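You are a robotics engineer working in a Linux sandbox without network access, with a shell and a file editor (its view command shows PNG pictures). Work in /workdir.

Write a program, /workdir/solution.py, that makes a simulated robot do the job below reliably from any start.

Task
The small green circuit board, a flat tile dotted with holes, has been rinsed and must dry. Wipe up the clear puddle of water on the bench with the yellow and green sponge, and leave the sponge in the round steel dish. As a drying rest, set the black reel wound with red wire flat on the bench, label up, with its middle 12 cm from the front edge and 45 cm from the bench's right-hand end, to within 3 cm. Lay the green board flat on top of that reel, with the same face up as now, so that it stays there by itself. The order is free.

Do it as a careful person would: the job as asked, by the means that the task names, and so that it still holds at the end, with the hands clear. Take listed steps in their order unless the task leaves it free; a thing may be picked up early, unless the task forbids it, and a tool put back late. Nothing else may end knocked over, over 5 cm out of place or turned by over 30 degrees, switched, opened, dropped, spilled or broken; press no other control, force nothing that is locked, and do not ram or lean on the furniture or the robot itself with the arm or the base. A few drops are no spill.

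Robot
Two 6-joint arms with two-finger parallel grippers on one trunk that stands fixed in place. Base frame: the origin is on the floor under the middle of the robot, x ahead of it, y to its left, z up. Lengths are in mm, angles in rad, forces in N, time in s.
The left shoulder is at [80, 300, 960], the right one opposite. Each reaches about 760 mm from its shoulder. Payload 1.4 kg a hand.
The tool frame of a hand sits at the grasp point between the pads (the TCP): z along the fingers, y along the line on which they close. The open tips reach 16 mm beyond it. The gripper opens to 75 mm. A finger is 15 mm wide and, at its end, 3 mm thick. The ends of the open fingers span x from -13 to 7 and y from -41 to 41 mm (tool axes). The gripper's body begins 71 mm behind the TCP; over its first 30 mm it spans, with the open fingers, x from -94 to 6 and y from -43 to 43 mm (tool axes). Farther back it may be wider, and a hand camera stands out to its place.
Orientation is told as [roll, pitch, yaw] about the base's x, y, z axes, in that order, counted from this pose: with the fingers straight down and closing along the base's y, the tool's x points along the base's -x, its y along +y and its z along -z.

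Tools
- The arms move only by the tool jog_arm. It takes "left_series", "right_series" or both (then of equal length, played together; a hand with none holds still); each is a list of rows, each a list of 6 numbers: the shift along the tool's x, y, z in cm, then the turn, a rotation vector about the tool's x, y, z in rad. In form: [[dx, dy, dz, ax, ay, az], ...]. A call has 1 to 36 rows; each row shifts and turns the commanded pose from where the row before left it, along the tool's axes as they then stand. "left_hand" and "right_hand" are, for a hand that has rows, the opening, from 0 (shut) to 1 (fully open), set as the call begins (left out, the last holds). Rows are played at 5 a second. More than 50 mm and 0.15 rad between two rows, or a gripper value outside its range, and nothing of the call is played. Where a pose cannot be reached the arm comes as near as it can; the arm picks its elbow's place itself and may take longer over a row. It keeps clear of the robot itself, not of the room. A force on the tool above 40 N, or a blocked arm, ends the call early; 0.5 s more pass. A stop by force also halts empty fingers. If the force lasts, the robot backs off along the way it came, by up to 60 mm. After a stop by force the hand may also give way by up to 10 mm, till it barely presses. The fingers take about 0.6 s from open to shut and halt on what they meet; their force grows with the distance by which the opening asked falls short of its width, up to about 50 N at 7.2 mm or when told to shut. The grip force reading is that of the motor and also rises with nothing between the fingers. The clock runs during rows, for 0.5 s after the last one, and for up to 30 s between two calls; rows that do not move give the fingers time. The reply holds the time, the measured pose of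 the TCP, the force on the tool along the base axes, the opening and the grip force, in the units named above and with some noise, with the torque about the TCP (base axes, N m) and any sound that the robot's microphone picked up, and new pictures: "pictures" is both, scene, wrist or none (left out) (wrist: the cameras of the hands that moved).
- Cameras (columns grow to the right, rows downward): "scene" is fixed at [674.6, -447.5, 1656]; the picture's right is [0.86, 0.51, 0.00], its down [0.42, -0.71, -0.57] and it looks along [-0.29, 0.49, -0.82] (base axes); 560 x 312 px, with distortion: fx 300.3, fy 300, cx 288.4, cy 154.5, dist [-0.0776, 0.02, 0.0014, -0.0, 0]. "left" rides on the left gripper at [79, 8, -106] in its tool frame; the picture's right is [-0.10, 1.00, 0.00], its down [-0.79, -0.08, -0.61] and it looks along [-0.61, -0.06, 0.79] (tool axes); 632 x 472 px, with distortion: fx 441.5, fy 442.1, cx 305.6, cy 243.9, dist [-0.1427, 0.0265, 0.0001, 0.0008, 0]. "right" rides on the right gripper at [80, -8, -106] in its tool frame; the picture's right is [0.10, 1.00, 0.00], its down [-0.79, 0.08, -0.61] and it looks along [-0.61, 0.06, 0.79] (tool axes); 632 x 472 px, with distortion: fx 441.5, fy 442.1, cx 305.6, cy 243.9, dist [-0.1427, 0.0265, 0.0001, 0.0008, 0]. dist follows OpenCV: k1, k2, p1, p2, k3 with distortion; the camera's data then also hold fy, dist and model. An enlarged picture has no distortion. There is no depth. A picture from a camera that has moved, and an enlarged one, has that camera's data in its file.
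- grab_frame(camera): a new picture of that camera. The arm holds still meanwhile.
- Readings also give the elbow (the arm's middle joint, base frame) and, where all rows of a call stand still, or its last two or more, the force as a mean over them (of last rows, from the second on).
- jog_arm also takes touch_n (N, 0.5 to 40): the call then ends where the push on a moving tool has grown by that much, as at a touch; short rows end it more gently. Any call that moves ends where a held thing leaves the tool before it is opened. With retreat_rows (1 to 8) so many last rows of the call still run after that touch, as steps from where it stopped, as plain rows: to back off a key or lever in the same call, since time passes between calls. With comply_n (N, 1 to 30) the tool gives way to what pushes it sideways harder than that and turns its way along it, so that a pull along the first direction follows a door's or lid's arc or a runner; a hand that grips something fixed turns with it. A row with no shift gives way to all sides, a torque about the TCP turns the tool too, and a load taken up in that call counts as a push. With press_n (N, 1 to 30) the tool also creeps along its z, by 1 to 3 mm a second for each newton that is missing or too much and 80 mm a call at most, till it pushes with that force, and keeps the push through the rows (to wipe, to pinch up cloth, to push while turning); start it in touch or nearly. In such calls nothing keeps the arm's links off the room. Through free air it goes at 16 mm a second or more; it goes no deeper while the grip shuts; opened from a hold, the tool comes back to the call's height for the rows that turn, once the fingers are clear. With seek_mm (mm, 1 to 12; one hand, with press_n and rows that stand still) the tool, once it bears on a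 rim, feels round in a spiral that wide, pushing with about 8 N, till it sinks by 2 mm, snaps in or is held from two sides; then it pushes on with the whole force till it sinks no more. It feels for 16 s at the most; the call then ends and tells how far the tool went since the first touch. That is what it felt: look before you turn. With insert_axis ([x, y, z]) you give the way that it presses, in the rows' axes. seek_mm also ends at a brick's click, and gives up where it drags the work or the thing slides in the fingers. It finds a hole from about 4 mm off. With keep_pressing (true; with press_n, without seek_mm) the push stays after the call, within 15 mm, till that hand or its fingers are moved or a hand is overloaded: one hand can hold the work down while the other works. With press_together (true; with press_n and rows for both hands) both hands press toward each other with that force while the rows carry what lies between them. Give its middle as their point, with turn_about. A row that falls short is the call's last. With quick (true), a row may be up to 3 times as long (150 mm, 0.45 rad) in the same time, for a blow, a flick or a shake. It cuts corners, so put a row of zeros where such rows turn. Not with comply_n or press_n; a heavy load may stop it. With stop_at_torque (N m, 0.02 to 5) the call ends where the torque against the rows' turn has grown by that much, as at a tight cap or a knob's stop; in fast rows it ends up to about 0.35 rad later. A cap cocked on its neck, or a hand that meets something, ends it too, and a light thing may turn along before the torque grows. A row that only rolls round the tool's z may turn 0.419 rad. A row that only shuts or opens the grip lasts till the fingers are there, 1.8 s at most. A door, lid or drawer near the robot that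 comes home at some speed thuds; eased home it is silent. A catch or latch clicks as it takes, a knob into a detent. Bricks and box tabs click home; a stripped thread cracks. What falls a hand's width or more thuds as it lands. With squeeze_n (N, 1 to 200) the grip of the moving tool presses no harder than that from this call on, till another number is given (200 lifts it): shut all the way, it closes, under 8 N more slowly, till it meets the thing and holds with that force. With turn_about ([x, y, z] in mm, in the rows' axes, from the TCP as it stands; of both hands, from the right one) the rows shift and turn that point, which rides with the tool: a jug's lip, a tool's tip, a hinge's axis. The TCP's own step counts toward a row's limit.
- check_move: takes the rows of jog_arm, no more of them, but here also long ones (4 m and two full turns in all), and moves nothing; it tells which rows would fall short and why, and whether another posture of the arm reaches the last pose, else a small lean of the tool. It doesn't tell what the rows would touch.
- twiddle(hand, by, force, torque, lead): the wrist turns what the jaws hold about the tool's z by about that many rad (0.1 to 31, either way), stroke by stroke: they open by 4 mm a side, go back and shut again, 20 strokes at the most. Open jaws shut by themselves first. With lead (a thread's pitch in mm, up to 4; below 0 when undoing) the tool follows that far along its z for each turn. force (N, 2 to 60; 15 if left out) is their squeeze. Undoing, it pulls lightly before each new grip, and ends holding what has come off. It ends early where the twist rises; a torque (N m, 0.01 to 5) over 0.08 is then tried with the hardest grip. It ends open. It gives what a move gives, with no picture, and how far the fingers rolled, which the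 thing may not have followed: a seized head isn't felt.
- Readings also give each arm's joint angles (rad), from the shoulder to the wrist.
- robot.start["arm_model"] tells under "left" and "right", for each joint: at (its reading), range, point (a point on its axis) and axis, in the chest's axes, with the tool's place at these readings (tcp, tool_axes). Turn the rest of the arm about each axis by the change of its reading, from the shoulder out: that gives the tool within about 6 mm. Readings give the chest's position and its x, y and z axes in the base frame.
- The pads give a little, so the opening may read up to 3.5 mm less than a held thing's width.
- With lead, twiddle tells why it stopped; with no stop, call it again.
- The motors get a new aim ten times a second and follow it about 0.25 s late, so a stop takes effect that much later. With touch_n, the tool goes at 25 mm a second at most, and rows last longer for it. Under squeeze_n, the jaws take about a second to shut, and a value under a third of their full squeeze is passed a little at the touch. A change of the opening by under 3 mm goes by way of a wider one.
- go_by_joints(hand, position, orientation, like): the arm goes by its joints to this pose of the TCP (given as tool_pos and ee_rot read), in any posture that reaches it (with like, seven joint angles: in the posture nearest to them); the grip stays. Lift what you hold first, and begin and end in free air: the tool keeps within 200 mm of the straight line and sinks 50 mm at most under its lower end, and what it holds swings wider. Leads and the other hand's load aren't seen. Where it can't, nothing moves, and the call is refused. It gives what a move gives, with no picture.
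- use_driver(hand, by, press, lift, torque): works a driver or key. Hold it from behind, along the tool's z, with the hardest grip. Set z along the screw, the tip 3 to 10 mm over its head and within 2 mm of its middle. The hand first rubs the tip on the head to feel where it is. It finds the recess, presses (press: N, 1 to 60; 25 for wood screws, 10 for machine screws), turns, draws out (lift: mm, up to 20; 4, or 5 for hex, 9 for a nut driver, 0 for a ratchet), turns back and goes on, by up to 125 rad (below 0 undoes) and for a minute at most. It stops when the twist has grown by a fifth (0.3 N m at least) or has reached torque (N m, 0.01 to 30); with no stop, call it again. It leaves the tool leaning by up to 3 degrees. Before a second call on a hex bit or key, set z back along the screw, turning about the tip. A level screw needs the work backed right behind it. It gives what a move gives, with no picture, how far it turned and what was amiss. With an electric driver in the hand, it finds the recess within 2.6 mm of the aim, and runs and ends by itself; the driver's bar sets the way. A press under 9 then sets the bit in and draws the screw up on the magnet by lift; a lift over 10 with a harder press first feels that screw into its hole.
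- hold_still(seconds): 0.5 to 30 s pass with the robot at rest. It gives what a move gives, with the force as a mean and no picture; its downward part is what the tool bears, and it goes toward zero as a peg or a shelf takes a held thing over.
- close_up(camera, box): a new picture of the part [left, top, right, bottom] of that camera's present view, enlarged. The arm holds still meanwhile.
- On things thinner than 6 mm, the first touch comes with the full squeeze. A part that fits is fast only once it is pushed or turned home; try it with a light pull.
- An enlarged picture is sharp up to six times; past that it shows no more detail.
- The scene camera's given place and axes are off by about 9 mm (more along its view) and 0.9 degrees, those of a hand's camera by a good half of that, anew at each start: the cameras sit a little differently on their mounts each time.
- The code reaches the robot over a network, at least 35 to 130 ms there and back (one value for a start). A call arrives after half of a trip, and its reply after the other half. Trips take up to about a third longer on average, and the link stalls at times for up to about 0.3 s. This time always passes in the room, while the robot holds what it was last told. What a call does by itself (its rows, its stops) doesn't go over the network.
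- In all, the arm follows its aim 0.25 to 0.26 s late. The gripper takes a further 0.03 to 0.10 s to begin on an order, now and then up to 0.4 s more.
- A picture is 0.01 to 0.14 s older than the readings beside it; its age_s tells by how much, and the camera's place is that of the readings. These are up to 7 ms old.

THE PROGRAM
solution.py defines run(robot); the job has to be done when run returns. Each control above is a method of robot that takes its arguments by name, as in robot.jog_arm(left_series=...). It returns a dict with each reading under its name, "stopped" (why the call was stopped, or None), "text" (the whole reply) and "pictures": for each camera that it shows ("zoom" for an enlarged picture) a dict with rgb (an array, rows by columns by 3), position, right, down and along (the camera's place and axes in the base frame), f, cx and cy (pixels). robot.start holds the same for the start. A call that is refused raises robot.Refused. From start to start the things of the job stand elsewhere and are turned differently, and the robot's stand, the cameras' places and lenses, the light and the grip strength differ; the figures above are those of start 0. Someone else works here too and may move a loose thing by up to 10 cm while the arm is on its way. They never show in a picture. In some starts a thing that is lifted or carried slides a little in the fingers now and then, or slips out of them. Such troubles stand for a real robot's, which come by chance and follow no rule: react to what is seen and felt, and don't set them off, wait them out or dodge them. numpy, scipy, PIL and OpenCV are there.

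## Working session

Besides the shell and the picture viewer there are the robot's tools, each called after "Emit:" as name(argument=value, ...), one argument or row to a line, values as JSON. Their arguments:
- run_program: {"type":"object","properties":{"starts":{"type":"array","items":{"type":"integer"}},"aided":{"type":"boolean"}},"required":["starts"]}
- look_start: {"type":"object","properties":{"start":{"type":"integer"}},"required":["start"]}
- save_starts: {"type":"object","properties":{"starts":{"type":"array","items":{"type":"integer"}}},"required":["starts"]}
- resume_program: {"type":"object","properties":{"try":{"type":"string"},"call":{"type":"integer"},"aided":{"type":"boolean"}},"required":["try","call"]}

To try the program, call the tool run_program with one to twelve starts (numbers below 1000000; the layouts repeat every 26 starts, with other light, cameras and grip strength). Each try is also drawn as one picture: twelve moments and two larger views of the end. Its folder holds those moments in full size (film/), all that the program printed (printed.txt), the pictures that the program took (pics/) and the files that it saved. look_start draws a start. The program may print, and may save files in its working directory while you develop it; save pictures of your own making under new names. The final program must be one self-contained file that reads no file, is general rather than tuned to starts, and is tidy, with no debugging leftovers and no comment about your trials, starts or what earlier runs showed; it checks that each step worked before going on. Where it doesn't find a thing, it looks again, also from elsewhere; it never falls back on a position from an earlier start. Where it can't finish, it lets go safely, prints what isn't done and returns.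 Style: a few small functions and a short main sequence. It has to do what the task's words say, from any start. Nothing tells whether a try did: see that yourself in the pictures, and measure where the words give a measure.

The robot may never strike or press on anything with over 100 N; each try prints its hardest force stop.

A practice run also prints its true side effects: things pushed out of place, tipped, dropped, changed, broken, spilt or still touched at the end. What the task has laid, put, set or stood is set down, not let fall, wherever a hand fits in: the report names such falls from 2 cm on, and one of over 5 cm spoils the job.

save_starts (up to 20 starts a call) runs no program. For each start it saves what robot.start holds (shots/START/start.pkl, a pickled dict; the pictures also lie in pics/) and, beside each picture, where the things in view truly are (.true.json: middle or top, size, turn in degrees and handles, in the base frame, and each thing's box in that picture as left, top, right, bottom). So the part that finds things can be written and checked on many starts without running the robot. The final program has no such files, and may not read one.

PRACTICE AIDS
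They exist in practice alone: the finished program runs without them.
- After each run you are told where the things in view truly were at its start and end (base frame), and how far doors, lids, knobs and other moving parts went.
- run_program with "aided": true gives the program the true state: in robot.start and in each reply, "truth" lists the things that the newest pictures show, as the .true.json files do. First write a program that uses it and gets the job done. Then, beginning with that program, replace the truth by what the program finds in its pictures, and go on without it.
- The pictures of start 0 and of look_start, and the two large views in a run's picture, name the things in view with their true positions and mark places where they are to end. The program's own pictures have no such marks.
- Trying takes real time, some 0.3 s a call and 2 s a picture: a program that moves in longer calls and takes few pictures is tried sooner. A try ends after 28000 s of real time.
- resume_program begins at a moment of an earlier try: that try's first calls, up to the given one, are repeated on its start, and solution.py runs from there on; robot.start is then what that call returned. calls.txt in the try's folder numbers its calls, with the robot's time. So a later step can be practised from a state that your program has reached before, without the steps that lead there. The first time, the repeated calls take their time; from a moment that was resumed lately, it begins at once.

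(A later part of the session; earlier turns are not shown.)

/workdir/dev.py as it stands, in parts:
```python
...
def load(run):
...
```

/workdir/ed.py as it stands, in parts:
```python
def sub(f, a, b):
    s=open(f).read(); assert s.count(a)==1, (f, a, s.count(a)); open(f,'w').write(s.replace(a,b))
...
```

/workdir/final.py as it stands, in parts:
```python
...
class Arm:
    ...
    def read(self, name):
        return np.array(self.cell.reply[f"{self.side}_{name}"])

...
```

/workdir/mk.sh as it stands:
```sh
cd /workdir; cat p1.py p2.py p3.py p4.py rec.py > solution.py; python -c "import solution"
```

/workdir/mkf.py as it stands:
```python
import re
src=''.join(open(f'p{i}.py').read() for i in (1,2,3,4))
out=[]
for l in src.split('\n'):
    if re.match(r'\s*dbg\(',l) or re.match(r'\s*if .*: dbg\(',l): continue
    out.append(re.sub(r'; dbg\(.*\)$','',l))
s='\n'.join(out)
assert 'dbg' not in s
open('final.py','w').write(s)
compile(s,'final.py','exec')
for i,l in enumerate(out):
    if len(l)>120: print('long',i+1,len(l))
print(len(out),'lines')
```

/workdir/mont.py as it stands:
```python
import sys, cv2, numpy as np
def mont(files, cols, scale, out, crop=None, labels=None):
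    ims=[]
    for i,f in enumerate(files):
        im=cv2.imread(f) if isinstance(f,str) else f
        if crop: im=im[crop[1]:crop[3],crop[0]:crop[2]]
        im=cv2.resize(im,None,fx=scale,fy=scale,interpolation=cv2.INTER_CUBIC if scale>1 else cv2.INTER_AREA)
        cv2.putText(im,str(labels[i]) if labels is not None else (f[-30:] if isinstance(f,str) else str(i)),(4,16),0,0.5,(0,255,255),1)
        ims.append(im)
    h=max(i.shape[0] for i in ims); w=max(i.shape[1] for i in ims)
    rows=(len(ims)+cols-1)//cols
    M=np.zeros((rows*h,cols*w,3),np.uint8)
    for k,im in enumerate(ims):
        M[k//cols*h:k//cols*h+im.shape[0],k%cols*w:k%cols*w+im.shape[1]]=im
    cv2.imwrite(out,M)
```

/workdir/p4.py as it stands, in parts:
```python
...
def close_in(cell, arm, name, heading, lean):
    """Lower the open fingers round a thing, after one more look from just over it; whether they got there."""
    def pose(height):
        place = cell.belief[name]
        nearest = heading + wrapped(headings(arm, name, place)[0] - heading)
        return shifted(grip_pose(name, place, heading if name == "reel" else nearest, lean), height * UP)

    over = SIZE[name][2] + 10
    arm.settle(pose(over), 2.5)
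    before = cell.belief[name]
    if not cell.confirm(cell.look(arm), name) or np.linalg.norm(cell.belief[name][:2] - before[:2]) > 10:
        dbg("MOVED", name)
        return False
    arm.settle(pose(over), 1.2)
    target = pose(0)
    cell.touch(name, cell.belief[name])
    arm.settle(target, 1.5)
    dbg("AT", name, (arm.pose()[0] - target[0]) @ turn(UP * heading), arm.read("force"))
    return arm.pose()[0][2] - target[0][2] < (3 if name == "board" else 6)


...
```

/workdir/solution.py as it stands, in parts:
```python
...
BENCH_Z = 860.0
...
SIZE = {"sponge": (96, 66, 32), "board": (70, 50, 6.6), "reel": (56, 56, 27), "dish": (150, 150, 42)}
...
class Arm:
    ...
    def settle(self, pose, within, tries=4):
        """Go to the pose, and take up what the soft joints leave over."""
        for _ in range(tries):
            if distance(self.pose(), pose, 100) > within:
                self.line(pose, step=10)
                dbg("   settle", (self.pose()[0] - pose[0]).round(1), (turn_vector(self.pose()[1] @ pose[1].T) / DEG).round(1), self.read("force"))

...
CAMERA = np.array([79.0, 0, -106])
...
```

```bash
cd /workdir && cat p2.py; cat rec.py; cat summ.py; cat ed.py
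```

```text
def find_fingertips(grey):
    """The two fingertips in a hand camera's picture in which the open fingers are the dark things."""
    grey = cv2.GaussianBlur(grey, (0, 0), 0.8)[:350]
    across = gaussian_filter1d(grey[-18:].mean(0), 10)
    tips = []
    for first, last in ((60, 260), (360, 560)):
        column = first + across[first:last].argmin()
        level = 0.62 * across[column] + 0.38 * np.median(grey[120:200, 250:350])
        labels = cv2.connectedComponents((grey < level).astype(np.uint8))[1]
        rows, columns = np.nonzero(labels == labels[-9, column])
        top = rows < rows.min() + 6
        tips.append([columns[top].mean(), rows[top].mean()])
    return np.array(tips)


def fit_mount(views):
    """Learn how a hand camera sits on its mount, from where its pictures show the fingertips."""
    view, belief = views[0], views[0].belief
    greys = [v.rgb.mean(2) / np.percentile(v.rgb.mean(2), 75) for v in views]
    tips = find_fingertips(np.max(greys, 0))

    def misfit(mean):
        tcp, axes = view.tool(mean)
        return (view.project(TIP * [[1, -1, 1], [1, 1, 1]] @ axes.T + tcp, mean) - tips).ravel()

    mean = belief.mean
    for _ in range(3):
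        mean, cov = kalman_step(belief.mean, belief.cov, mean, belief.at[view.side][-6:], misfit, np.full(4, 0.7))
    if np.abs(misfit(mean)).max() > 1.5 or np.abs(mean - belief.mean).max() > 30:
        return False
    belief.mean, belief.cov = mean, cov
    return True


def likeness(name, rgb):
    """A grey picture that is brighter on the thing than round it."""
    return -rgb[..., 1] if name == "reel" else rgb[..., 1] - rgb[..., 0]


def outline_samples(view, name, mean, count=90):
    """Points of the thing's own frame that lie on its outline in the picture, and the outward normals there."""
    points = OUTLINE[name]
    pixels = view.project(placed(points, mean[view.belief.at["seen"]]), mean)
    first = cv2.convexHull(pixels.astype(np.float32), returnPoints=False).ravel()
    second = np.roll(first, -1)
    sides = pixels[second] - pixels[first]
    lengths = np.linalg.norm(sides, axis=1) * (points[first, 2] == points[second, 2]) + 1e-9
    along = np.interp(np.arange(0.5, count) / count * lengths.sum(), np.r_[0, lengths.cumsum()], range(len(first) + 1))
    side, share = along.astype(int), along[:, None] % 1
    normals = sides[side, ::-1] * [1, -1] / np.linalg.norm(sides[side], axis=1)[:, None]
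    return points[first[side]] * (1 - share) + points[second[side]] * share, normals


def find_edges(grey, pixels, normals, reach):
    """Where the picture falls off most steeply along each normal, and how steeply."""
    steps = np.linspace(-1.5, 1.5, 61) * reach
    lines = pixels[:, None] + steps[None, :, None] * normals[:, None]
    profile = map_coordinates(grey, lines.T[::-1], order=1, mode="nearest").T
    fall = -gaussian_filter1d(profile, 3, axis=1, order=1) * np.exp(-0.5 * (steps / reach) ** 2)
    best = fall.argmax(1)
    return pixels + steps[best, None] * normals, fall.max(1) * 7.5


def fit_outline(view, name, guess, slack, least):
    """Fit a thing near the guess (x, y, z, yaw); slack tells how far its height and tilt may be off.

    Returns the share of its visible outline that fits, and the mean and covariance that follow.
    The share is zero unless `least` of the 90 points on the outline fit.
    """
    belief, seen = view.belief, view.belief.at["seen"]
    size_error = {"sponge": 0.015, "board": 0.004, "reel": 0.01}[name]
    spread = [50, 50, slack[0], 1e-3 if name == "reel" else 1, slack[1], slack[1], size_error]
    prior, prior_cov = belief.restarted("seen", np.r_[guess, 0, 0, 0], spread)
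    mean, scale = prior, view.scale(guess[:3])
    grey = cv2.GaussianBlur(likeness(name, view.rgb), (0, 0), 0.8)
    if name == "board":
        grey = cv2.morphologyEx(grey, cv2.MORPH_CLOSE, np.ones((int(1.5 * scale) * 2 + 1,) * 2))
    for reach in np.maximum(np.array([9, 7, 5, 3.5, 2.5, 1.5, 1.5]) * scale, 3):
        points, normals = outline_samples(view, name, mean)
        pixels = view.project(placed(points, mean[seen]), mean)
        edges, steep = find_edges(grey, pixels, normals, reach)
        visible = view.sees(pixels) & view.sees(edges)
        use = visible & (steep > max(4, 0.25 * np.percentile(steep, 70)))
        if use.sum() < 25:
            return 0, None, None

        def misfit(state):
            return ((view.project(placed(points, state[seen]), state) - edges) * normals).sum(1)[use]

        for _ in range(2):
            noise = 0.3 * reach * (1 + (misfit(mean) / (0.6 * reach)) ** 2)
            mean, cov = kalman_step(prior, prior_cov, mean, np.r_[belief.at[view.side], seen], misfit, noise)
    strain = (mean - prior) @ np.linalg.solve(prior_cov + 1e-10 * np.eye(len(mean)), mean - prior)
    fitting = (np.abs(misfit(mean)) < max(1.0, 0.8 * scale)).sum()
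    share = fitting / visible.sum()
    dbg(name, view.side, 'share %.2f strain %.1f vis %d rms %.2f' % (share, strain, visible.sum(), np.median(np.abs(misfit(mean))) / scale), mean[seen].round(3))
    return share * (strain < 30 and fitting >= least), mean, cov


def gap(name, points, place):
    """How far points lie outside the thing's footprint."""
    local = (points[..., :2] - place[:2]) @ turn(UP * place[3])[:2, :2]
    if name in ("reel", "dish"):
        return np.linalg.norm(local, axis=-1) - SIZE[name][0] / 2
    return (np.abs(local) - np.array(SIZE[name][:2]) / 2).max(-1)


def is_red(rgb):
    return (rgb[..., 0] > 1.7 * rgb[..., 1] + 8) & (rgb[..., 2] > 0.65 * rgb[..., 1])


def search_red(view, low, high, z):
    """Where the reel may stand, by the patches of red that may be the near side of its wire."""
    points, rgb, seen = view.from_above(low, high, z + 10)
    count, labels = cv2.connectedComponents((is_red(rgb) & seen).astype(np.uint8))
    patches = sorted((points[labels == label][:, :2] for label in range(1, count)), key=len, reverse=True)
    middles = [patch.mean(0) for patch in patches[:5] if len(patch) > 15]
    return [np.r_[middle + 17 * unit(middle - view.pose()[0][:2]), z, 0] for middle in middles]


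def search_green(view, name, low, high, z):
    """The likeliest few places of the sponge or the board, by colour and shape."""
    points, rgb, seen = view.from_above(low, high, z + SIZE[name][2])
    if seen.sum() < 400:
        return []
    tone = likeness(name, np.log(cv2.GaussianBlur(rgb, (0, 0), 1) + 3))
    like = np.where(seen, np.clip((tone - np.median(tone[seen]) - 0.05) / 0.15, 0, 1), 0.4).astype(np.float32)
    grid = np.dstack(np.mgrid[-70:71:2, -70:71:2])
    yaws, scores = np.arange(0, np.pi, 12 * DEG), []
    for yaw in yaws:
        outside = gap(name, grid, np.array([0, 0, 0, yaw]))
        core, border = outside < -3, (outside > 4) & (outside < 14)
        kernel = core / core.sum() - border / border.sum()
        scores.append(cv2.filter2D(like, -1, kernel.astype(np.float32)))
    best = np.max(scores, 0)
    peaks = np.argwhere((best == cv2.dilate(best, np.ones((25, 25)))) & (best > 0.3))
    peaks = sorted(map(tuple, peaks), key=lambda peak: -best[peak])[:3]
    return [np.r_[points[peak][:2], z, yaws[np.argmax([score[peak] for score in scores])]] for peak in peaks]


def search(view, name, low, high, z):
    """Guesses (x, y, z, yaw) of where a thing stands at the height z between two corners."""
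    return search_red(view, low, high, z) if name == "reel" else search_green(view, name, low, high, z)


def shows_red(view, place):
    """Whether there is red wire on what was fitted as the reel."""
    return is_red(view.rgb[view.covered_by(placed(OUTLINE["reel"], place)) & view.clear]).mean() > 0.004


def find_thing(view, name, guesses):
    """Mean and covariance after the best of the guesses (place, slack, least) that fit, or None."""
    best, fit = 0.8, None
    for guess in guesses:
        share, mean, cov = fit_outline(view, name, *guess)
        if share > best and (name != "reel" or shows_red(view, mean[view.belief.at["seen"]])):
            best, fit = share + 0.04, (mean, cov)
            if share > 0.9:
                break
    return fit


def find_dish(view, low, high, least=0.7):
    """Where the circle of the dish's rim fits best, and how well; `least` is the share of it to be seen."""
    grid = np.mgrid[-80:80.1:1.25, -80:80.1:1.25]
    rim = np.exp(-0.5 * ((np.hypot(*grid) - 73.5) / 1.5) ** 2)
    rim, angle = rim / rim.sum(), 2 * np.arctan2(grid[1], grid[0])
    points, rgb, seen = view.from_above(np.add(low, -80), np.add(high, 80), BENCH_Z + SIZE["dish"][2], 1.25)
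    dx, dy = np.gradient(np.log(rgb.mean(2) + 10))
    xx, yy, xy = (cv2.GaussianBlur(part, (0, 0), 1.0) for part in (dx * dx, dy * dy, dx * dy))
    weight = seen / (xx + yy + 0.02 ** 2)
    score = (cv2.filter2D((xx - yy) * weight, -1, rim * np.cos(angle))
             + cv2.filter2D(2 * xy * weight, -1, rim * np.sin(angle)))
    score = (score / np.maximum(cv2.filter2D(seen * 1.0, -1, rim), least))[64:-64, 64:-64]
    peak = np.unravel_index(score.argmax(), score.shape)
    dbg("dish", view.side, points[64:, 64:][peak], "%.2f" % score[peak])
    return score[peak], np.r_[points[64:, 64:][peak][:2], BENCH_Z, 0]


def find_water(view, low, high, things, least):
    """Points of the bench between two corners that are tinted by water, in patches of `least` mm2 or more."""
    points, rgb, seen = view.from_above(low, high, BENCH_Z, 1.5)
    camera = view.pose()[0]
    for name, place in things.items():
        for height in np.linspace(0, SIZE[name][2], 4):
            seen &= gap(name, points + (camera - points) * height / (camera[2] - BENCH_Z), place) > 6
    if seen.sum() < 500:
        return []
    tone = np.log(cv2.GaussianBlur(rgb, (0, 0), 1.2) + 1)
    tone -= np.median(tone[seen], 0)
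    blue, green = tone[..., 2] - tone[..., 0], tone[..., 1] - tone[..., 0]
    other = ~seen | (tone[..., 1] < -0.45) | (green > 0.14) | (blue < -0.12)
    wet = (blue > 0.035) & (cv2.dilate(other.astype(np.uint8), np.ones((5, 5))) == 0)
    wet = cv2.morphologyEx(wet.astype(np.uint8), cv2.MORPH_OPEN, np.ones((3, 3)))
    count, labels, stats, _ = cv2.connectedComponentsWithStats(wet)
    patches = []
    for label in range(1, count):
        patch = labels == label
        border = (cv2.dilate(patch.astype(np.uint8), np.ones((11, 11))) > 0) & ~patch
        step = np.median(blue[patch]) - np.median(blue[border])
        if stats[label, 4] * 1.5 ** 2 >= least:
            dbg("water", points[patch].mean(0).round(), stats[label, 4] * 2.25, "step %.3f other %.2f" % (step, other[border].mean()))
            if step > 0.03 and other[border].mean() < 0.25:
                patches.append(points[patch])
    return sorted(patches, key=len, reverse=True)


def shows_film(view, water):
    """Whether the bench is still darker inside the outline of the water than just outside it."""
    outline = cv2.convexHull(water[:, :2].astype(np.float32))[:, 0]
    outward = (outline - outline.mean(0)) / np.linalg.norm(outline - outline.mean(0), axis=1)[:, None]
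    pairs = np.array([np.c_[outline + k * outward, np.full(len(outline), BENCH_Z)] for k in (-5, 5)])
    rgb, seen = view.colours(pairs, 2)
    step = np.log(rgb[0].mean(1) + 1) - np.log(rgb[1].mean(1) + 1)
    dbg("film", seen.all(0).mean(), np.percentile(step, [10, 25, 50, 75, 90]).round(3))
    return seen.all(0).mean() < 0.6 or np.median(step[seen.all(0)]) < -0.015


def find_bench_side(views, low, high, z, axis):
    """Offset and slope of the bench's side across which `axis` (0 for x, 1 for y) leads onto it, or None."""
    found = []
    for view in views:
        points, rgb, seen = view.from_above(low, high, z)
        rise = gaussian_filter1d(np.log(rgb[..., 2] + 10), 1.2, axis=axis, order=1)
        rise *= cv2.erode(seen.astype(np.uint8), np.ones((7, 7)))
        found.append(points[(rise > 0.03) & (rise >= np.roll(rise, 1, axis)) & (rise >= np.roll(rise, -1, axis))])
    across, along = np.vstack(found)[:, [axis, 1 - axis]].T
    lines = [(offset, slope) for slope in np.arange(-0.06, 0.061, 0.005) for offset in np.arange(low[axis], high[axis])]
    votes = [np.sum(np.abs(across - offset - slope * along) < 2.5) for offset, slope in lines]
    offset, slope = lines[np.argmax(votes)]
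    near = np.abs(across - offset - slope * along) < 3.5
    dbg("side", axis, offset, slope, max(votes), len(across))
    return np.polyfit(along[near], across[near], 1)[::-1] if max(votes) > 20 else None


class _Rec:
    def __init__(s, robot):
        s._r = robot; s.start = robot.start; s.Refused = robot.Refused; s.log = [('start', {}, s._strip(robot.start))]
    def _strip(s, r):
        r = dict(r); r['pictures'] = {c: {k: v for k, v in p.items() if k != 'rgb'} for c, p in r.get('pictures', {}).items()}
        return r
    def __getattr__(s, name):
        def call(**k):
            r = getattr(s._r, name)(**k); s.log.append((name, k, s._strip(r))); return r
        return call


_run = run
def run(robot):
    import pickle, builtins
    np.set_printoptions(linewidth=200, suppress=True)
    rec = _Rec(robot); out = open('dbg.txt', 'w')
    builtins.dbg = lambda *a: print(len(rec.log) - 1, *a, file=out, flush=True)
    try: _run(rec)
    finally: pickle.dump(rec.log, open('log.pkl', 'wb'))
import sys,glob,re
for run in sorted(sum((glob.glob('runs/'+a+'*') for a in sys.argv[1:]),[])):
    out=[]; legs=[]
    for l in open(run+'/dbg.txt'):
        w=l.replace('[',' ').replace(']',' ').split()
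        if len(w)<2: continue
        f=lambda a:','.join('%.0f'%float(x) for x in a)
        if w[1]=='AT': out.append('@%s(%s)'%(w[2][0],f(w[3:6])))
        elif w[1]=='DOWN': out.append('v%s(%s)'%(w[2][0],f(w[5:6])))
        elif w[1]=='grip' and w[2]=='0': out.append('g%.0f'%float(w[3]))
        elif w[1]=='WIPED': out.append('w%.0f'%float(w[-1]))
        elif w[1]=='NUDGE': out.append('NUDGE')
        elif w[1]=='MOVED': out.append('MOVED@'+w[0])
        elif w[1]=='REACH': out.append('REACH@'+w[0])
        elif w[1]=='TROUBLE': out.append('!%s:%s!'%(w[0],' '.join(w[2:9])))
        elif w[1]=='film': out.append('f%s'%w[5])
        elif w[1]=='leg' and w[2]!='0': legs.append(float(w[6]))
        elif w[1:3]==['ON','REEL'] and float(w[5])>-15: out.append('ON(%s|%.1f)'%(f(w[3:6]),float(w[6])))
    print(run[5:],' '.join(out),'sag%.0f'%min(legs or [0]))
def sub(f, a, b):
    s=open(f).read(); assert s.count(a)==1, (f, a, s.count(a)); open(f,'w').write(s.replace(a,b))
def fn(f, start, end, new):
    s=open(f).read(); assert s.count(start)==1,(start,s.count(start)); a=s.index(start); b=s.index(end,a+1) if end else len(s)
    open(f,'w').write(s[:a]+new+s[b:])
```

```bash
cd /workdir && python - <<'E'
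from ed import *
sub('p4.py','''    over = SIZE[name][2] + 10
    arm.settle(pose(over), 2.5)
    before''','''    over, camera = SIZE[name][2] + 10, pose(0)[0] + pose(0)[1] @ CAMERA
    arm.settle(pose(max(over, BENCH_Z + 80 - camera[2])), 2.5)  # from lower, a glossy top mirrors what lies behind it
    before''')
E
sh mk.sh; echo 'MOVES={(400,-370):(10,-75),(350,-470):(25,-68),(350,-420):(30,-20),(350,-370):(-72,20),(300,-420):(-80,20)}' >> solution.py; cat mv.py >> solution.py; python summ.py 023
```

```text
023_start132 NUDGE @s(0,0,3) g49 w46 w46 f0.002 vs(5) @b(1,1,1) g69 vb(1) @r(-2,-0,1) g53 vr(2) @r(1,0,0) g54 vr(-1) MOVED@237 MOVED@245 MOVED@253 MOVED@262 MOVED@270 MOVED@278 MOVED@286 MOVED@294 !294:the board could not be taken! @r(0,-0,1) g53 vr(2) @r(-1,-1,-0) g54 vr(-1) MOVED@387 @b(1,-0,-1) g69 vb(-3) @r(1,-0,-0) g54 vr(0) @b(0,0,0) g69 vb(0) ON(1,-2,-1|5.8) sag-10
023_start146 @s(-0,-0,-2) g54 w46 w42 f-0.008 vs(-0) @b(-0,0,-1) g69 vb(-0) @r(1,0,0) g54 vr(2) @b(-1,1,1) g69 vb(1) ON(1,-1,-0|5.8) sag-10
023_start148 @s(-0,-0,-1) g51 w43 w43 f0.005 vs(1) @b(-1,0,-1) g69 vb(-0) @r(-1,-0,-1) g54 vr(0) @r(0,-0,1) g54 vr(0) @b(1,0,1) g69 vb(1) @r(0,-0,-0) g54 vr(1) @b(-0,-0,2) g69 vb(-0) ON(-0,-3,-2|6.0) sag-10
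023_start153 @s(-0,0,3) g50 w47 w46 f-0. vs(6) @b(1,0,1) g69 vb(1) MOVED@149 @r(-0,0,1) g54 vr(3) @b(-0,-1,1) g69 vb(1) ON(-2,-2,-0|5.9) sag-10
```

Emit:
run_program(
  starts=[132],
)

```text
start 132: the program ran to its end; ended at 527 s after 347 calls; force stops 0; side effects: none; picture: runs/024_start132/film.png
truly, at the start (base frame, mm): sponge middle [609.0, -47.0, 876.0]; steel parts dish middle [460.0, -112.0, 881.0], turned -5.0 degrees; red wire reel middle [580.0, 260.0, 875.0], turned -90.0 degrees; green practice board middle [620.0, 140.0, 864.0], turned -90.0 degrees; rechargeable aa cell middle [700.0, 250.0, 867.0], turned 8.0 degrees; rechargeable aa cell middle [695.0, 195.0, 867.0], turned 40.0 degrees; rechargeable aa cell middle [715.0, 285.0, 867.0], turned -18.0 degrees; 680 ohm resistor strip middle [700.0, 480.0, 861.0], turned -73.0 degrees; rechargeable aa cell middle [750.0, 210.0, 867.0], turned -65.0 degrees; cross screwdriver middle [700.0, 50.0, 875.0], turned -85.0 degrees; insulating tape middle [780.0, 490.0, 869.0], turned -90.0 degrees; scale power button middle [827.0, 220.0, 888.0], slid to -0.0 (shut 0.0, open 2.0); marker pen middle [765.0, 50.0, 869.0], turned -76.0 degrees
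truly, at the end (base frame, mm): sponge middle [465.0, -106.0, 890.0]; steel parts dish middle [460.0, -112.0, 881.0], turned -5.0 degrees; red wire reel middle [519.0, 70.0, 875.0], turned -111.0 degrees; green practice board middle [520.0, 68.0, 887.0], turned -116.0 degrees
truly, parts that move: scale power button slides from 0 (shut) to 2 (open) mm: -0 at the start, -0 to -0 on the way, -0 at the end; tester spring contact slides from 0 (shut) to 5 (open) mm: -0 at the start, -0 to -0 on the way, -0 at the end; scale tare button slides from 0 (shut) to 2 (open) mm: -0 at the start, -0 to -0 on the way, -0 at the end; cell test button slides from 0 (shut) to 2 (open) mm: -0 at the start, -0 to -0 on the way, -0 at the end; top pedestal drawer slides from 0 (shut) to 455 (open) mm: 0 at the start, 0 to 0 on the way, 0 at the end; flux remover bottle trigger turns from 0 (shut) to 20 (open) degrees: -0 at the start, -0 to -0 on the way, -0 at the end; charger spring contact slides from 0 (shut) to 5 (open) mm: -0 at the start, -0 to -0 on the way, -0 at the end
```

```bash
cd /workdir && python summ.py 024 && cat runs/024_start132/printed.txt && grep -n "PLAN\|HARNESS\|MOVED" runs/024_start132/dbg.txt
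```

```text
024_start132 NUDGE @s(-1,1,0) g49 w49 w49 f-0. vs(3) @b(1,-1,1) g69 vb(3) @r(1,-0,1) g54 vr(2) @r(1,0,0) g54 vr(0) @b(0,0,3) g69 vb(1) @r(-1,0,0) g54 vr(1) @b(-0,0,1) g69 vb(0) ON(-0,-2,-1|5.9) sag-12
76:54 PLAN sponge right 37 35
169:153 PLAN reel left -4 25
209:182 HARNESS DONE (400, -370) (10, -75)
220:194 PLAN reel left -26 25
248:223 PLAN board left -1 45
286:260 PLAN reel left -3 25
334:303 PLAN board left -14 25
```

View /workdir/runs/024_start132/film.png

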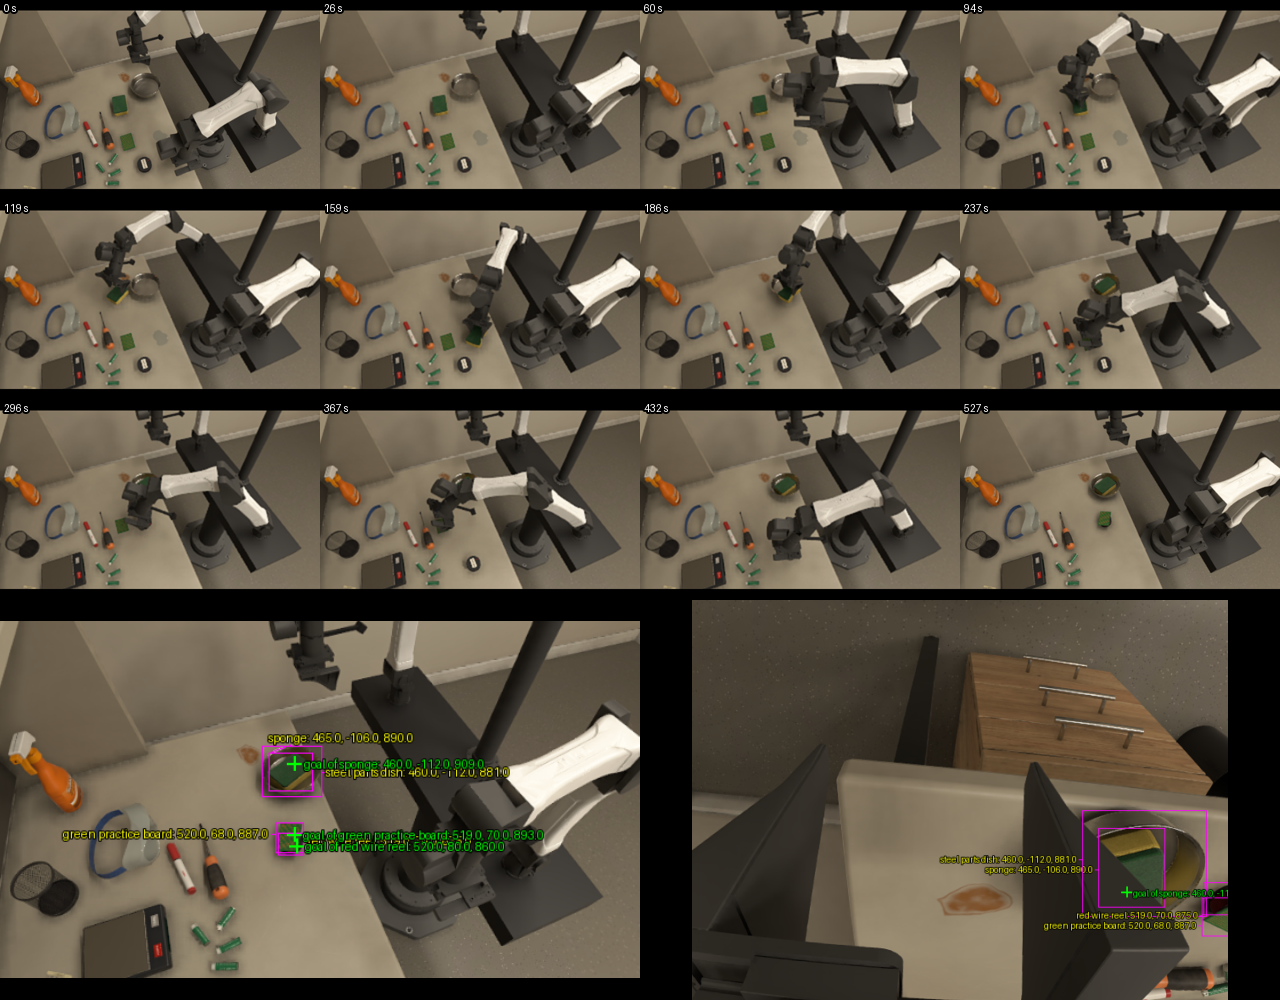

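```bash
cd /workdir && cat pv.py; sed -n 280,360p runs/024_start132/dbg.txt | cut -c1-200; ls runs/024_start132/pics | tail -30
```

```text
from dev import *
import sys
L=load(sys.argv[1]); a,b=int(sys.argv[2]),int(sys.argv[3]); F=[(i,p['file']) for i,(n,k,r) in enumerate(L) for c,p in r['pictures'].items() if a<=i<=b and (len(sys.argv)<5 or c==sys.argv[4])]
mont([f for i,f in F],4,0.5,'v/a.png',labels=[i for i,f in F])
256 IN DISH [ 8.15597026  5.35853385 10.06430804]
260 board left share 1.00 strain 0.7 vis 90 rms 0.01 [552.417 170.886 859.928   1.318  -0.     -0.     -0.001]
260 spot board [552.42 170.89 859.93   1.32  -0.    -0.    -0.  ]
260 reel left share 1.00 strain 5.2 vis 90 rms 0.19 [549.981 270.779 859.819  -0.056  -0.      0.002  -0.017]
260 spot reel [549.98 270.78 859.82  -0.06  -0.     0.    -0.02]
260 REEL OFF [ 27.75715467 198.3476122   -0.18096555  -0.05595031]
260 PLAN reel left -3 25
263 board left share 1.00 strain 1.1 vis 90 rms 0.07 [554.114 171.08  859.99    1.316   0.     -0.002  -0.   ]
263 spot board [554.06 171.11 860.01   1.32   0.    -0.    -0.  ]
263 reel left share 0.99 strain 6.3 vis 90 rms 0.14 [550.744 270.792 859.767  -0.056   0.      0.004  -0.014]
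263 spot reel [550.71 270.79 859.79  -0.06   0.     0.    -0.01]
264    settle [-2.2 -0.1  4.7] [ 0.1 -0.2  0.1] [-4.3  1.3 -0.5]
265    settle [ 1.8 -0.5  0.2] [ 0.1 -0.2  0.1] [-4.6  0.  -0.6]
267 board left share 1.00 strain 1.0 vis 69 rms 0.06 [554.336 170.83  860.024   1.317   0.001  -0.002   0.   ]
267 spot board [554.31 170.82 860.02   1.32   0.    -0.     0.  ]
267 reel left share 0.99 strain 5.3 vis 90 rms 0.15 [550.724 270.769 859.731  -0.056   0.001   0.004  -0.013]
267 spot reel [550.73 270.77 859.72  -0.06   0.     0.    -0.01]
268    settle [ 2.4 -0.2 -0.2] [ 0.1 -0.4  0.1] [2.3 0.1 2.2]
269    settle [ 0.9  0.3 -1.3] [-0.1 -0.1  0.1] [1.7 0.  1.4]
270    settle [-0.9 -0.4 -1.5] [ 0.1  0.4 -0.1] [-2.   0.6 -0.8]
271    settle [-0.3 -0.2 -1.3] [0.  0.1 0.1] [ 2.8 -0.8  0.4]
272    settle [1.5 0.  9.2] [-0.  -0.8  0. ] [ 5.6 -0.8  1.9]
273    settle [-0.5  0.4  0. ] [ 0.  -0.2  0. ] [ 1.1 -0.5  2.9]
273 AT reel [-0.51843936  0.40271267  0.00191204] [ 1.1 -0.5  2.9]
274 grip 0 54.3 14.3
275    leg 0 24 [ -5.1   0.2 -15.3]
276    settle [-1.  -0.2 -4.7] [ 0.1  1.  -0.1] [-1.3 -0.3 -3. ]
277    settle [0.6 0.5 1.9] [-0.1  0.1  0. ] [ 2.4 -0.1 -1.7]
278    leg 1 24 [ 0.4 -1.2  1.7]
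279    leg 2 24 [1.1 1.2 8.9]
280    leg 3 24 [-0.3  1.2  0.4]
281    leg 4 24 [0.1 1.6 1. ]
282    leg 5 24 [-0.4 -1.  -1.8]
283    settle [-0.8 -0.9  1.7] [ 0.3  0.3 -0.1] [-5.4  3.1 -2.6]
284    settle [ 1.  -0.8 -1. ] [-0.  -0.2 -0. ] [ 6.5 -3.2  0.9]
285    settle [-0.3  0.4 -3.9] [0.2 0.1 0. ] [ 3.2 -1.6 -0.5]
286    settle [-1.4  0.7 -4. ] [ 0.3  0.5 -0.1] [ 0.3  0.7 -2.9]
287    settle [ 0.9 -1.2  6.5] [-0.2 -0.3 -0.1] [ 4.  -2.4  0.7]
288    settle [ 1.8 -0.8  1.8] [-0.3 -0.5  0. ] [-5.6  2.8 -1.9]
289    settle [ 1.8 -0.8  1.8] [-0.3 -0.5  0. ] [-1.2  1.2  0.2]
289 DOWN reel [ 1.8 -0.8  0.8] [-1.2  1.2  0.2]
290 grip 75.0 75.0 0.1
296 sponge right share 1.00 strain 0.0 vis 90 rms 0.09 [ 468.188 -109.164  870.079    0.451   -0.002    0.004    0.   ]
296 spot sponge [ 468.18 -109.41  870.1     0.45   -0.      0.     -0.  ]
296 dish right [ 461.25 -115.    902.  ] 0.87
296 IN DISH [ 6.92695201  5.59097487 10.09962756]
300 board left share 1.00 strain 0.6 vis 90 rms 0.09 [553.955 171.868 860.09    1.321  -0.      0.      0.001]
300 spot board [554.27 171.01 860.09   1.32  -0.     0.     0.  ]
300 reel left share 1.00 strain 4.9 vis 90 rms 0.20 [523.545  70.022 859.818  -0.458   0.001   0.002  -0.016]
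300 spot reel [523.55  70.02 859.82  -0.46   0.     0.    -0.02]
300 REEL OFF [ 1.32169677 -2.40955373 -0.18173269 -0.45750204]
303 board left share 1.00 strain 0.5 vis 90 rms 0.02 [553.777 173.185 860.105   1.32   -0.      0.      0.002]
303 spot board [554.14 172.66 860.1    1.32  -0.    -0.     0.  ]
303 ON REEL [ 30.58039127 102.22257916 -23.90307786] 0.02060631124096952
303 PLAN board left -14 25
306 board left share 1.00 strain 1.2 vis 90 rms 0.07 [553.937 173.524 860.165   1.321  -0.     -0.001   0.001]
306 spot board [553.99 173.43 860.16   1.32  -0.    -0.     0.  ]
307    settle [-0.2 -0.8 10.6] [ 0.1 -0.9  0.1] [-3.9  0.3  0.5]
308    settle [ 1.9 -1.   3.1] [-0.3 -0.6  0.1] [-1.3  0.5  1.1]
309    settle [ 0.6 -0.5 -2.1] [-0.1  0.   0.1] [-2.5  1.4  0.3]
311 board left share 1.00 strain 0.4 vis 90 rms 0.02 [553.248 173.492 860.015   1.323  -0.001  -0.001   0.   ]
311 spot board [553.31 173.49 859.99   1.32  -0.    -0.     0.  ]
312    settle [ 1.3 -0.5 -2. ] [-0.   0.2  0.1] [ 0.9 -0.5  1.2]
313    settle [-1.5  0.6 -5.3] [ 0.2  0.8 -0.3] [ 3.6 -1.7  0.3]
314    settle [-2.4  1.2 -5.3] [ 0.1  0.7 -0. ] [ 3.7 -0.7  0.3]
315    settle [-1.6  0.8 -2.4] [ 0.1  0.5 -0.1] [ 0.9 -0.6 -1. ]
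316    settle [ 3.8 -0.1  8. ] [-0.2 -1.1  0.2] [ 4.2 -1.7  0.1]
317    settle [ 0.5 -0.1  3.5] [ 0.  -0.4 -0. ] [-0.7 -0.2  0.2]
318    settle [ 0.5 -0.4  3.2] [-0.1 -0.4 -0.1] [-0.7  0.4  1. ]
319    settle [-0.3  0.3  1.1] [-0.1  0.  -0.1] [-2.4  0.3  1.1]
319 AT board [-0.31583571  0.18095067  1.08861248] [-2.4  0.3  1.1]
320 grip 0 69.2 14.5
321    leg 0 45 [ -4.6   0.8 -17. ]
322    settle [1.4 0.2 1.7] [-0.  -0.1  0.1] [ 8.4 -2.7  1. ]
323    leg 1 45 [1.3 0.8 3.8]
324    leg 2 45 [-1.7  1.   3.8]
325    leg 3 45 [2.7 0.7 3.7]
326    settle [ 1.3 -0.3  1.2] [-0.1 -0.4 -0.1] [-6.   2.8 -1.1]
328 board left share 1.00 strain 0.0 vis 73 rms 0.07 [525.311  70.586 905.69    1.115   0.     -0.011  -0.   ]
328 spot board [525.31  70.59 905.69   1.11   0.    -0.01  -0.  ]
328 board left share 1.00 strain 0.0 vis 73 rms 0.07 [525.31   70.59  905.694   1.115   0.     -0.011   0.   ]
259_left.json
259_left.png
263_left.json
263_left.png
291_right.json
291_right.png
296_left.json
296_left.png
299_left.json
299_left.png
303_left.json
303_left.png
334_right.json
334_right.png
338_left.json
338_left.png
341_left.json
341_left.png
344_left.json
344_left.png
349_left.json
349_left.png
367_left.json
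367_left.png
379_right.json
379_right.png
383_left.json
383_left.png
386_left.json
386_left.png
```

```bash
cd /workdir && python - <<'E'
from dev import *
L=load('runs/024_start132') if False else None
E
python - <<'E'
import sys; sys.path.insert(0,'/workdir')
import os; os.chdir('/workdir')
from dev import *
import inspect, dev
print(inspect.getsource(dev.load))
E
```

```text
def load(run):
    L=pickle.load(open(f'runs/{run}/log.pkl','rb'))
    nums=sorted({f.split('/')[-1].split('_')[0] for f in glob.glob(f'runs/{run}/pics/*.png')},key=int)
    it=iter(nums)
    for name,k,r in L:
        if r['pictures']:
            n=next(it)
            for c,p in r['pictures'].items():
                p['file']=f'runs/{run}/pics/{n}_{c}.png'; p['rgb']=cv2.imread(p['file'])[...,::-1].copy()
    return L
```

```bash
cd /workdir && ls runs/024_start132/pics/*.png | xargs -n1 basename | tr '\n' ' '
```

```text
000_left.png 000_right.png 000_scene.png 004_left.png 010_left.png 014_left.png 017_left.png 021_right.png 026_right.png 029_right.png 033_right.png 037_right.png 042_left.png 047_right.png 051_right.png 067_right.png 071_right.png 075_right.png 119_left.png 127_right.png 141_right.png 146_left.png 149_left.png 153_left.png 158_left.png 184_left.png 189_left.png 217_right.png 222_left.png 225_left.png 228_left.png 232_left.png 256_left.png 259_left.png 263_left.png 291_right.png 296_left.png 299_left.png 303_left.png 334_right.png 338_left.png 341_left.png 344_left.png 349_left.png 367_left.png 379_right.png 383_left.png 386_left.png 
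```

```bash
cd /workdir && python - <<'E'
from dev import *
R='runs/024_start132/pics/'
mont([R+f for f in ('299_left.png','303_left.png','338_left.png','383_left.png')],2,1.0,'v/a.png')
E
```

```text
(no output)
```

View /workdir/v/a.png

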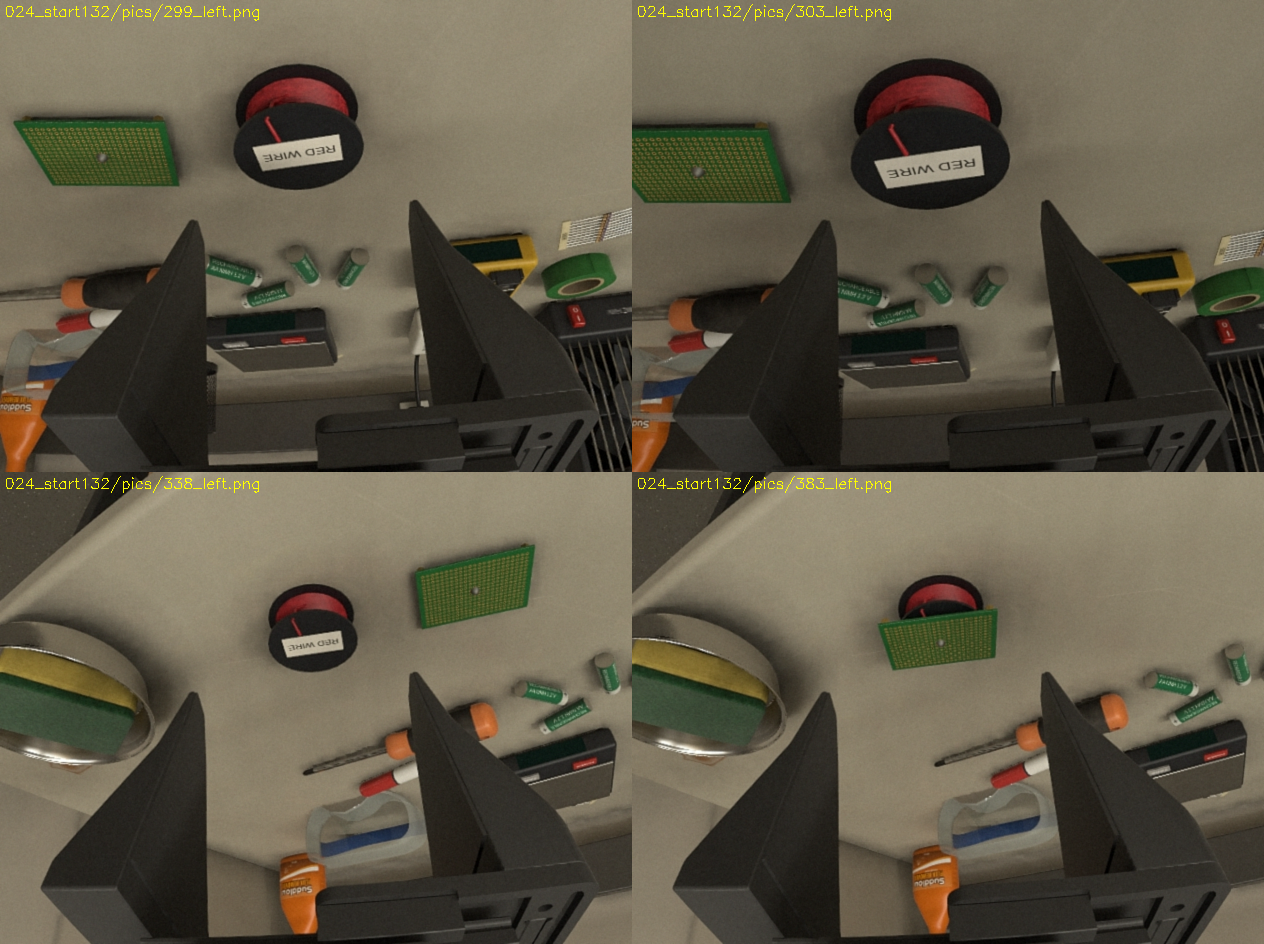

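```bash
cd /workdir && python mkf.py && python - <<'E'
import ast,re,collections
src=open('final.py').read(); t=ast.parse(src)
names=collections.Counter()
for n in ast.walk(t):
    if isinstance(n,ast.Name) and isinstance(n.ctx,ast.Load): names[n.id]+=1
    if isinstance(n,ast.Attribute) and isinstance(n.ctx,ast.Load): names[n.attr]+=1
for n in ast.walk(t):
    if isinstance(n,(ast.FunctionDef,ast.ClassDef)) and not names[n.name] and not n.name.startswith('__'): print('unused def',n.name)
    if isinstance(n,(ast.Import,ast.ImportFrom)):
        for a in n.names:
            if not names[a.asname or a.name]: print('unused import',a.name)
    if isinstance(n,ast.Attribute) and isinstance(n.ctx,ast.Store) and not names[n.attr]: print('unused attr',n.attr)
    if isinstance(n,ast.FunctionDef):
        loads={m.id for m in ast.walk(n) if isinstance(m,ast.Name) and isinstance(m.ctx,ast.Load)}
        stores={m.id for m in ast.walk(n) if isinstance(m,ast.Name) and isinstance(m.ctx,ast.Store)}|{a.arg for a in n.args.args}
        for s in stores-loads-{'_','self'}: print('unused local',n.name,s)
        if n.end_lineno-n.lineno>28: print('long fn',n.name,n.end_lineno-n.lineno)
for n in t.body:
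    if isinstance(n,ast.Assign):
        for m in ast.walk(n):
            if isinstance(m,ast.Name) and isinstance(m.ctx,ast.Store) and not names[m.id]: print('unused const',m.id)
import builtins,symtable
top={s.get_name() for s in symtable.symtable(src,'f','exec').get_symbols() if s.is_assigned() or s.is_imported() or s.is_namespace()}
def walk(tb):
    for s in tb.get_symbols():
        if s.is_global() and s.get_name() not in top and not hasattr(builtins,s.get_name()): print('undefined',tb.get_name(),s.get_name())
    for c in tb.get_children(): walk(c)
walk(symtable.symtable(src,'f','exec'))
print([l.strip() for l in src.split('\n') if '#' in l and '-----' not in l])
print(re.findall(r'open\(|truth|pickle|print\(.*',src))
E
```

```text
1239 lines
long fn fit_outline 32
unused def run
['# The part of each thing whose outline is fitted, from the middle of its foot.', 'self.range[2, 0] = 0.25  # keeps the elbow bent', "# With its elbow nearly straight an arm sways, and its joints' friction reads as a great force on the tool.", "# The TCP's place behind a thing's middle and over its foot, the squeeze (N) and the least width in the fingers.", '# Balls that hold the hand, in tool axes: x, y, z and radius. The last is the camera.', '# Leaning more than this, the camera sees a held board too nearly edge on.', 'arm.settle(pose(max(over, BENCH_Z + 80 - camera[2])), 2.5)  # from lower, a glossy top mirrors what lies behind it', 'arm.line(shifted(arm.pose(), 2 * high * UP))  # takes back the push of the last two tries']
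['print("Trouble:", trouble)', 'print("Not done:", step)']
```

```bash
cd /workdir && cp final.py solution.py && cp final.py final_v1.py && md5sum solution.py
```

```text
267a2ddbab952102cd9935ef52a430f0  solution.py
```

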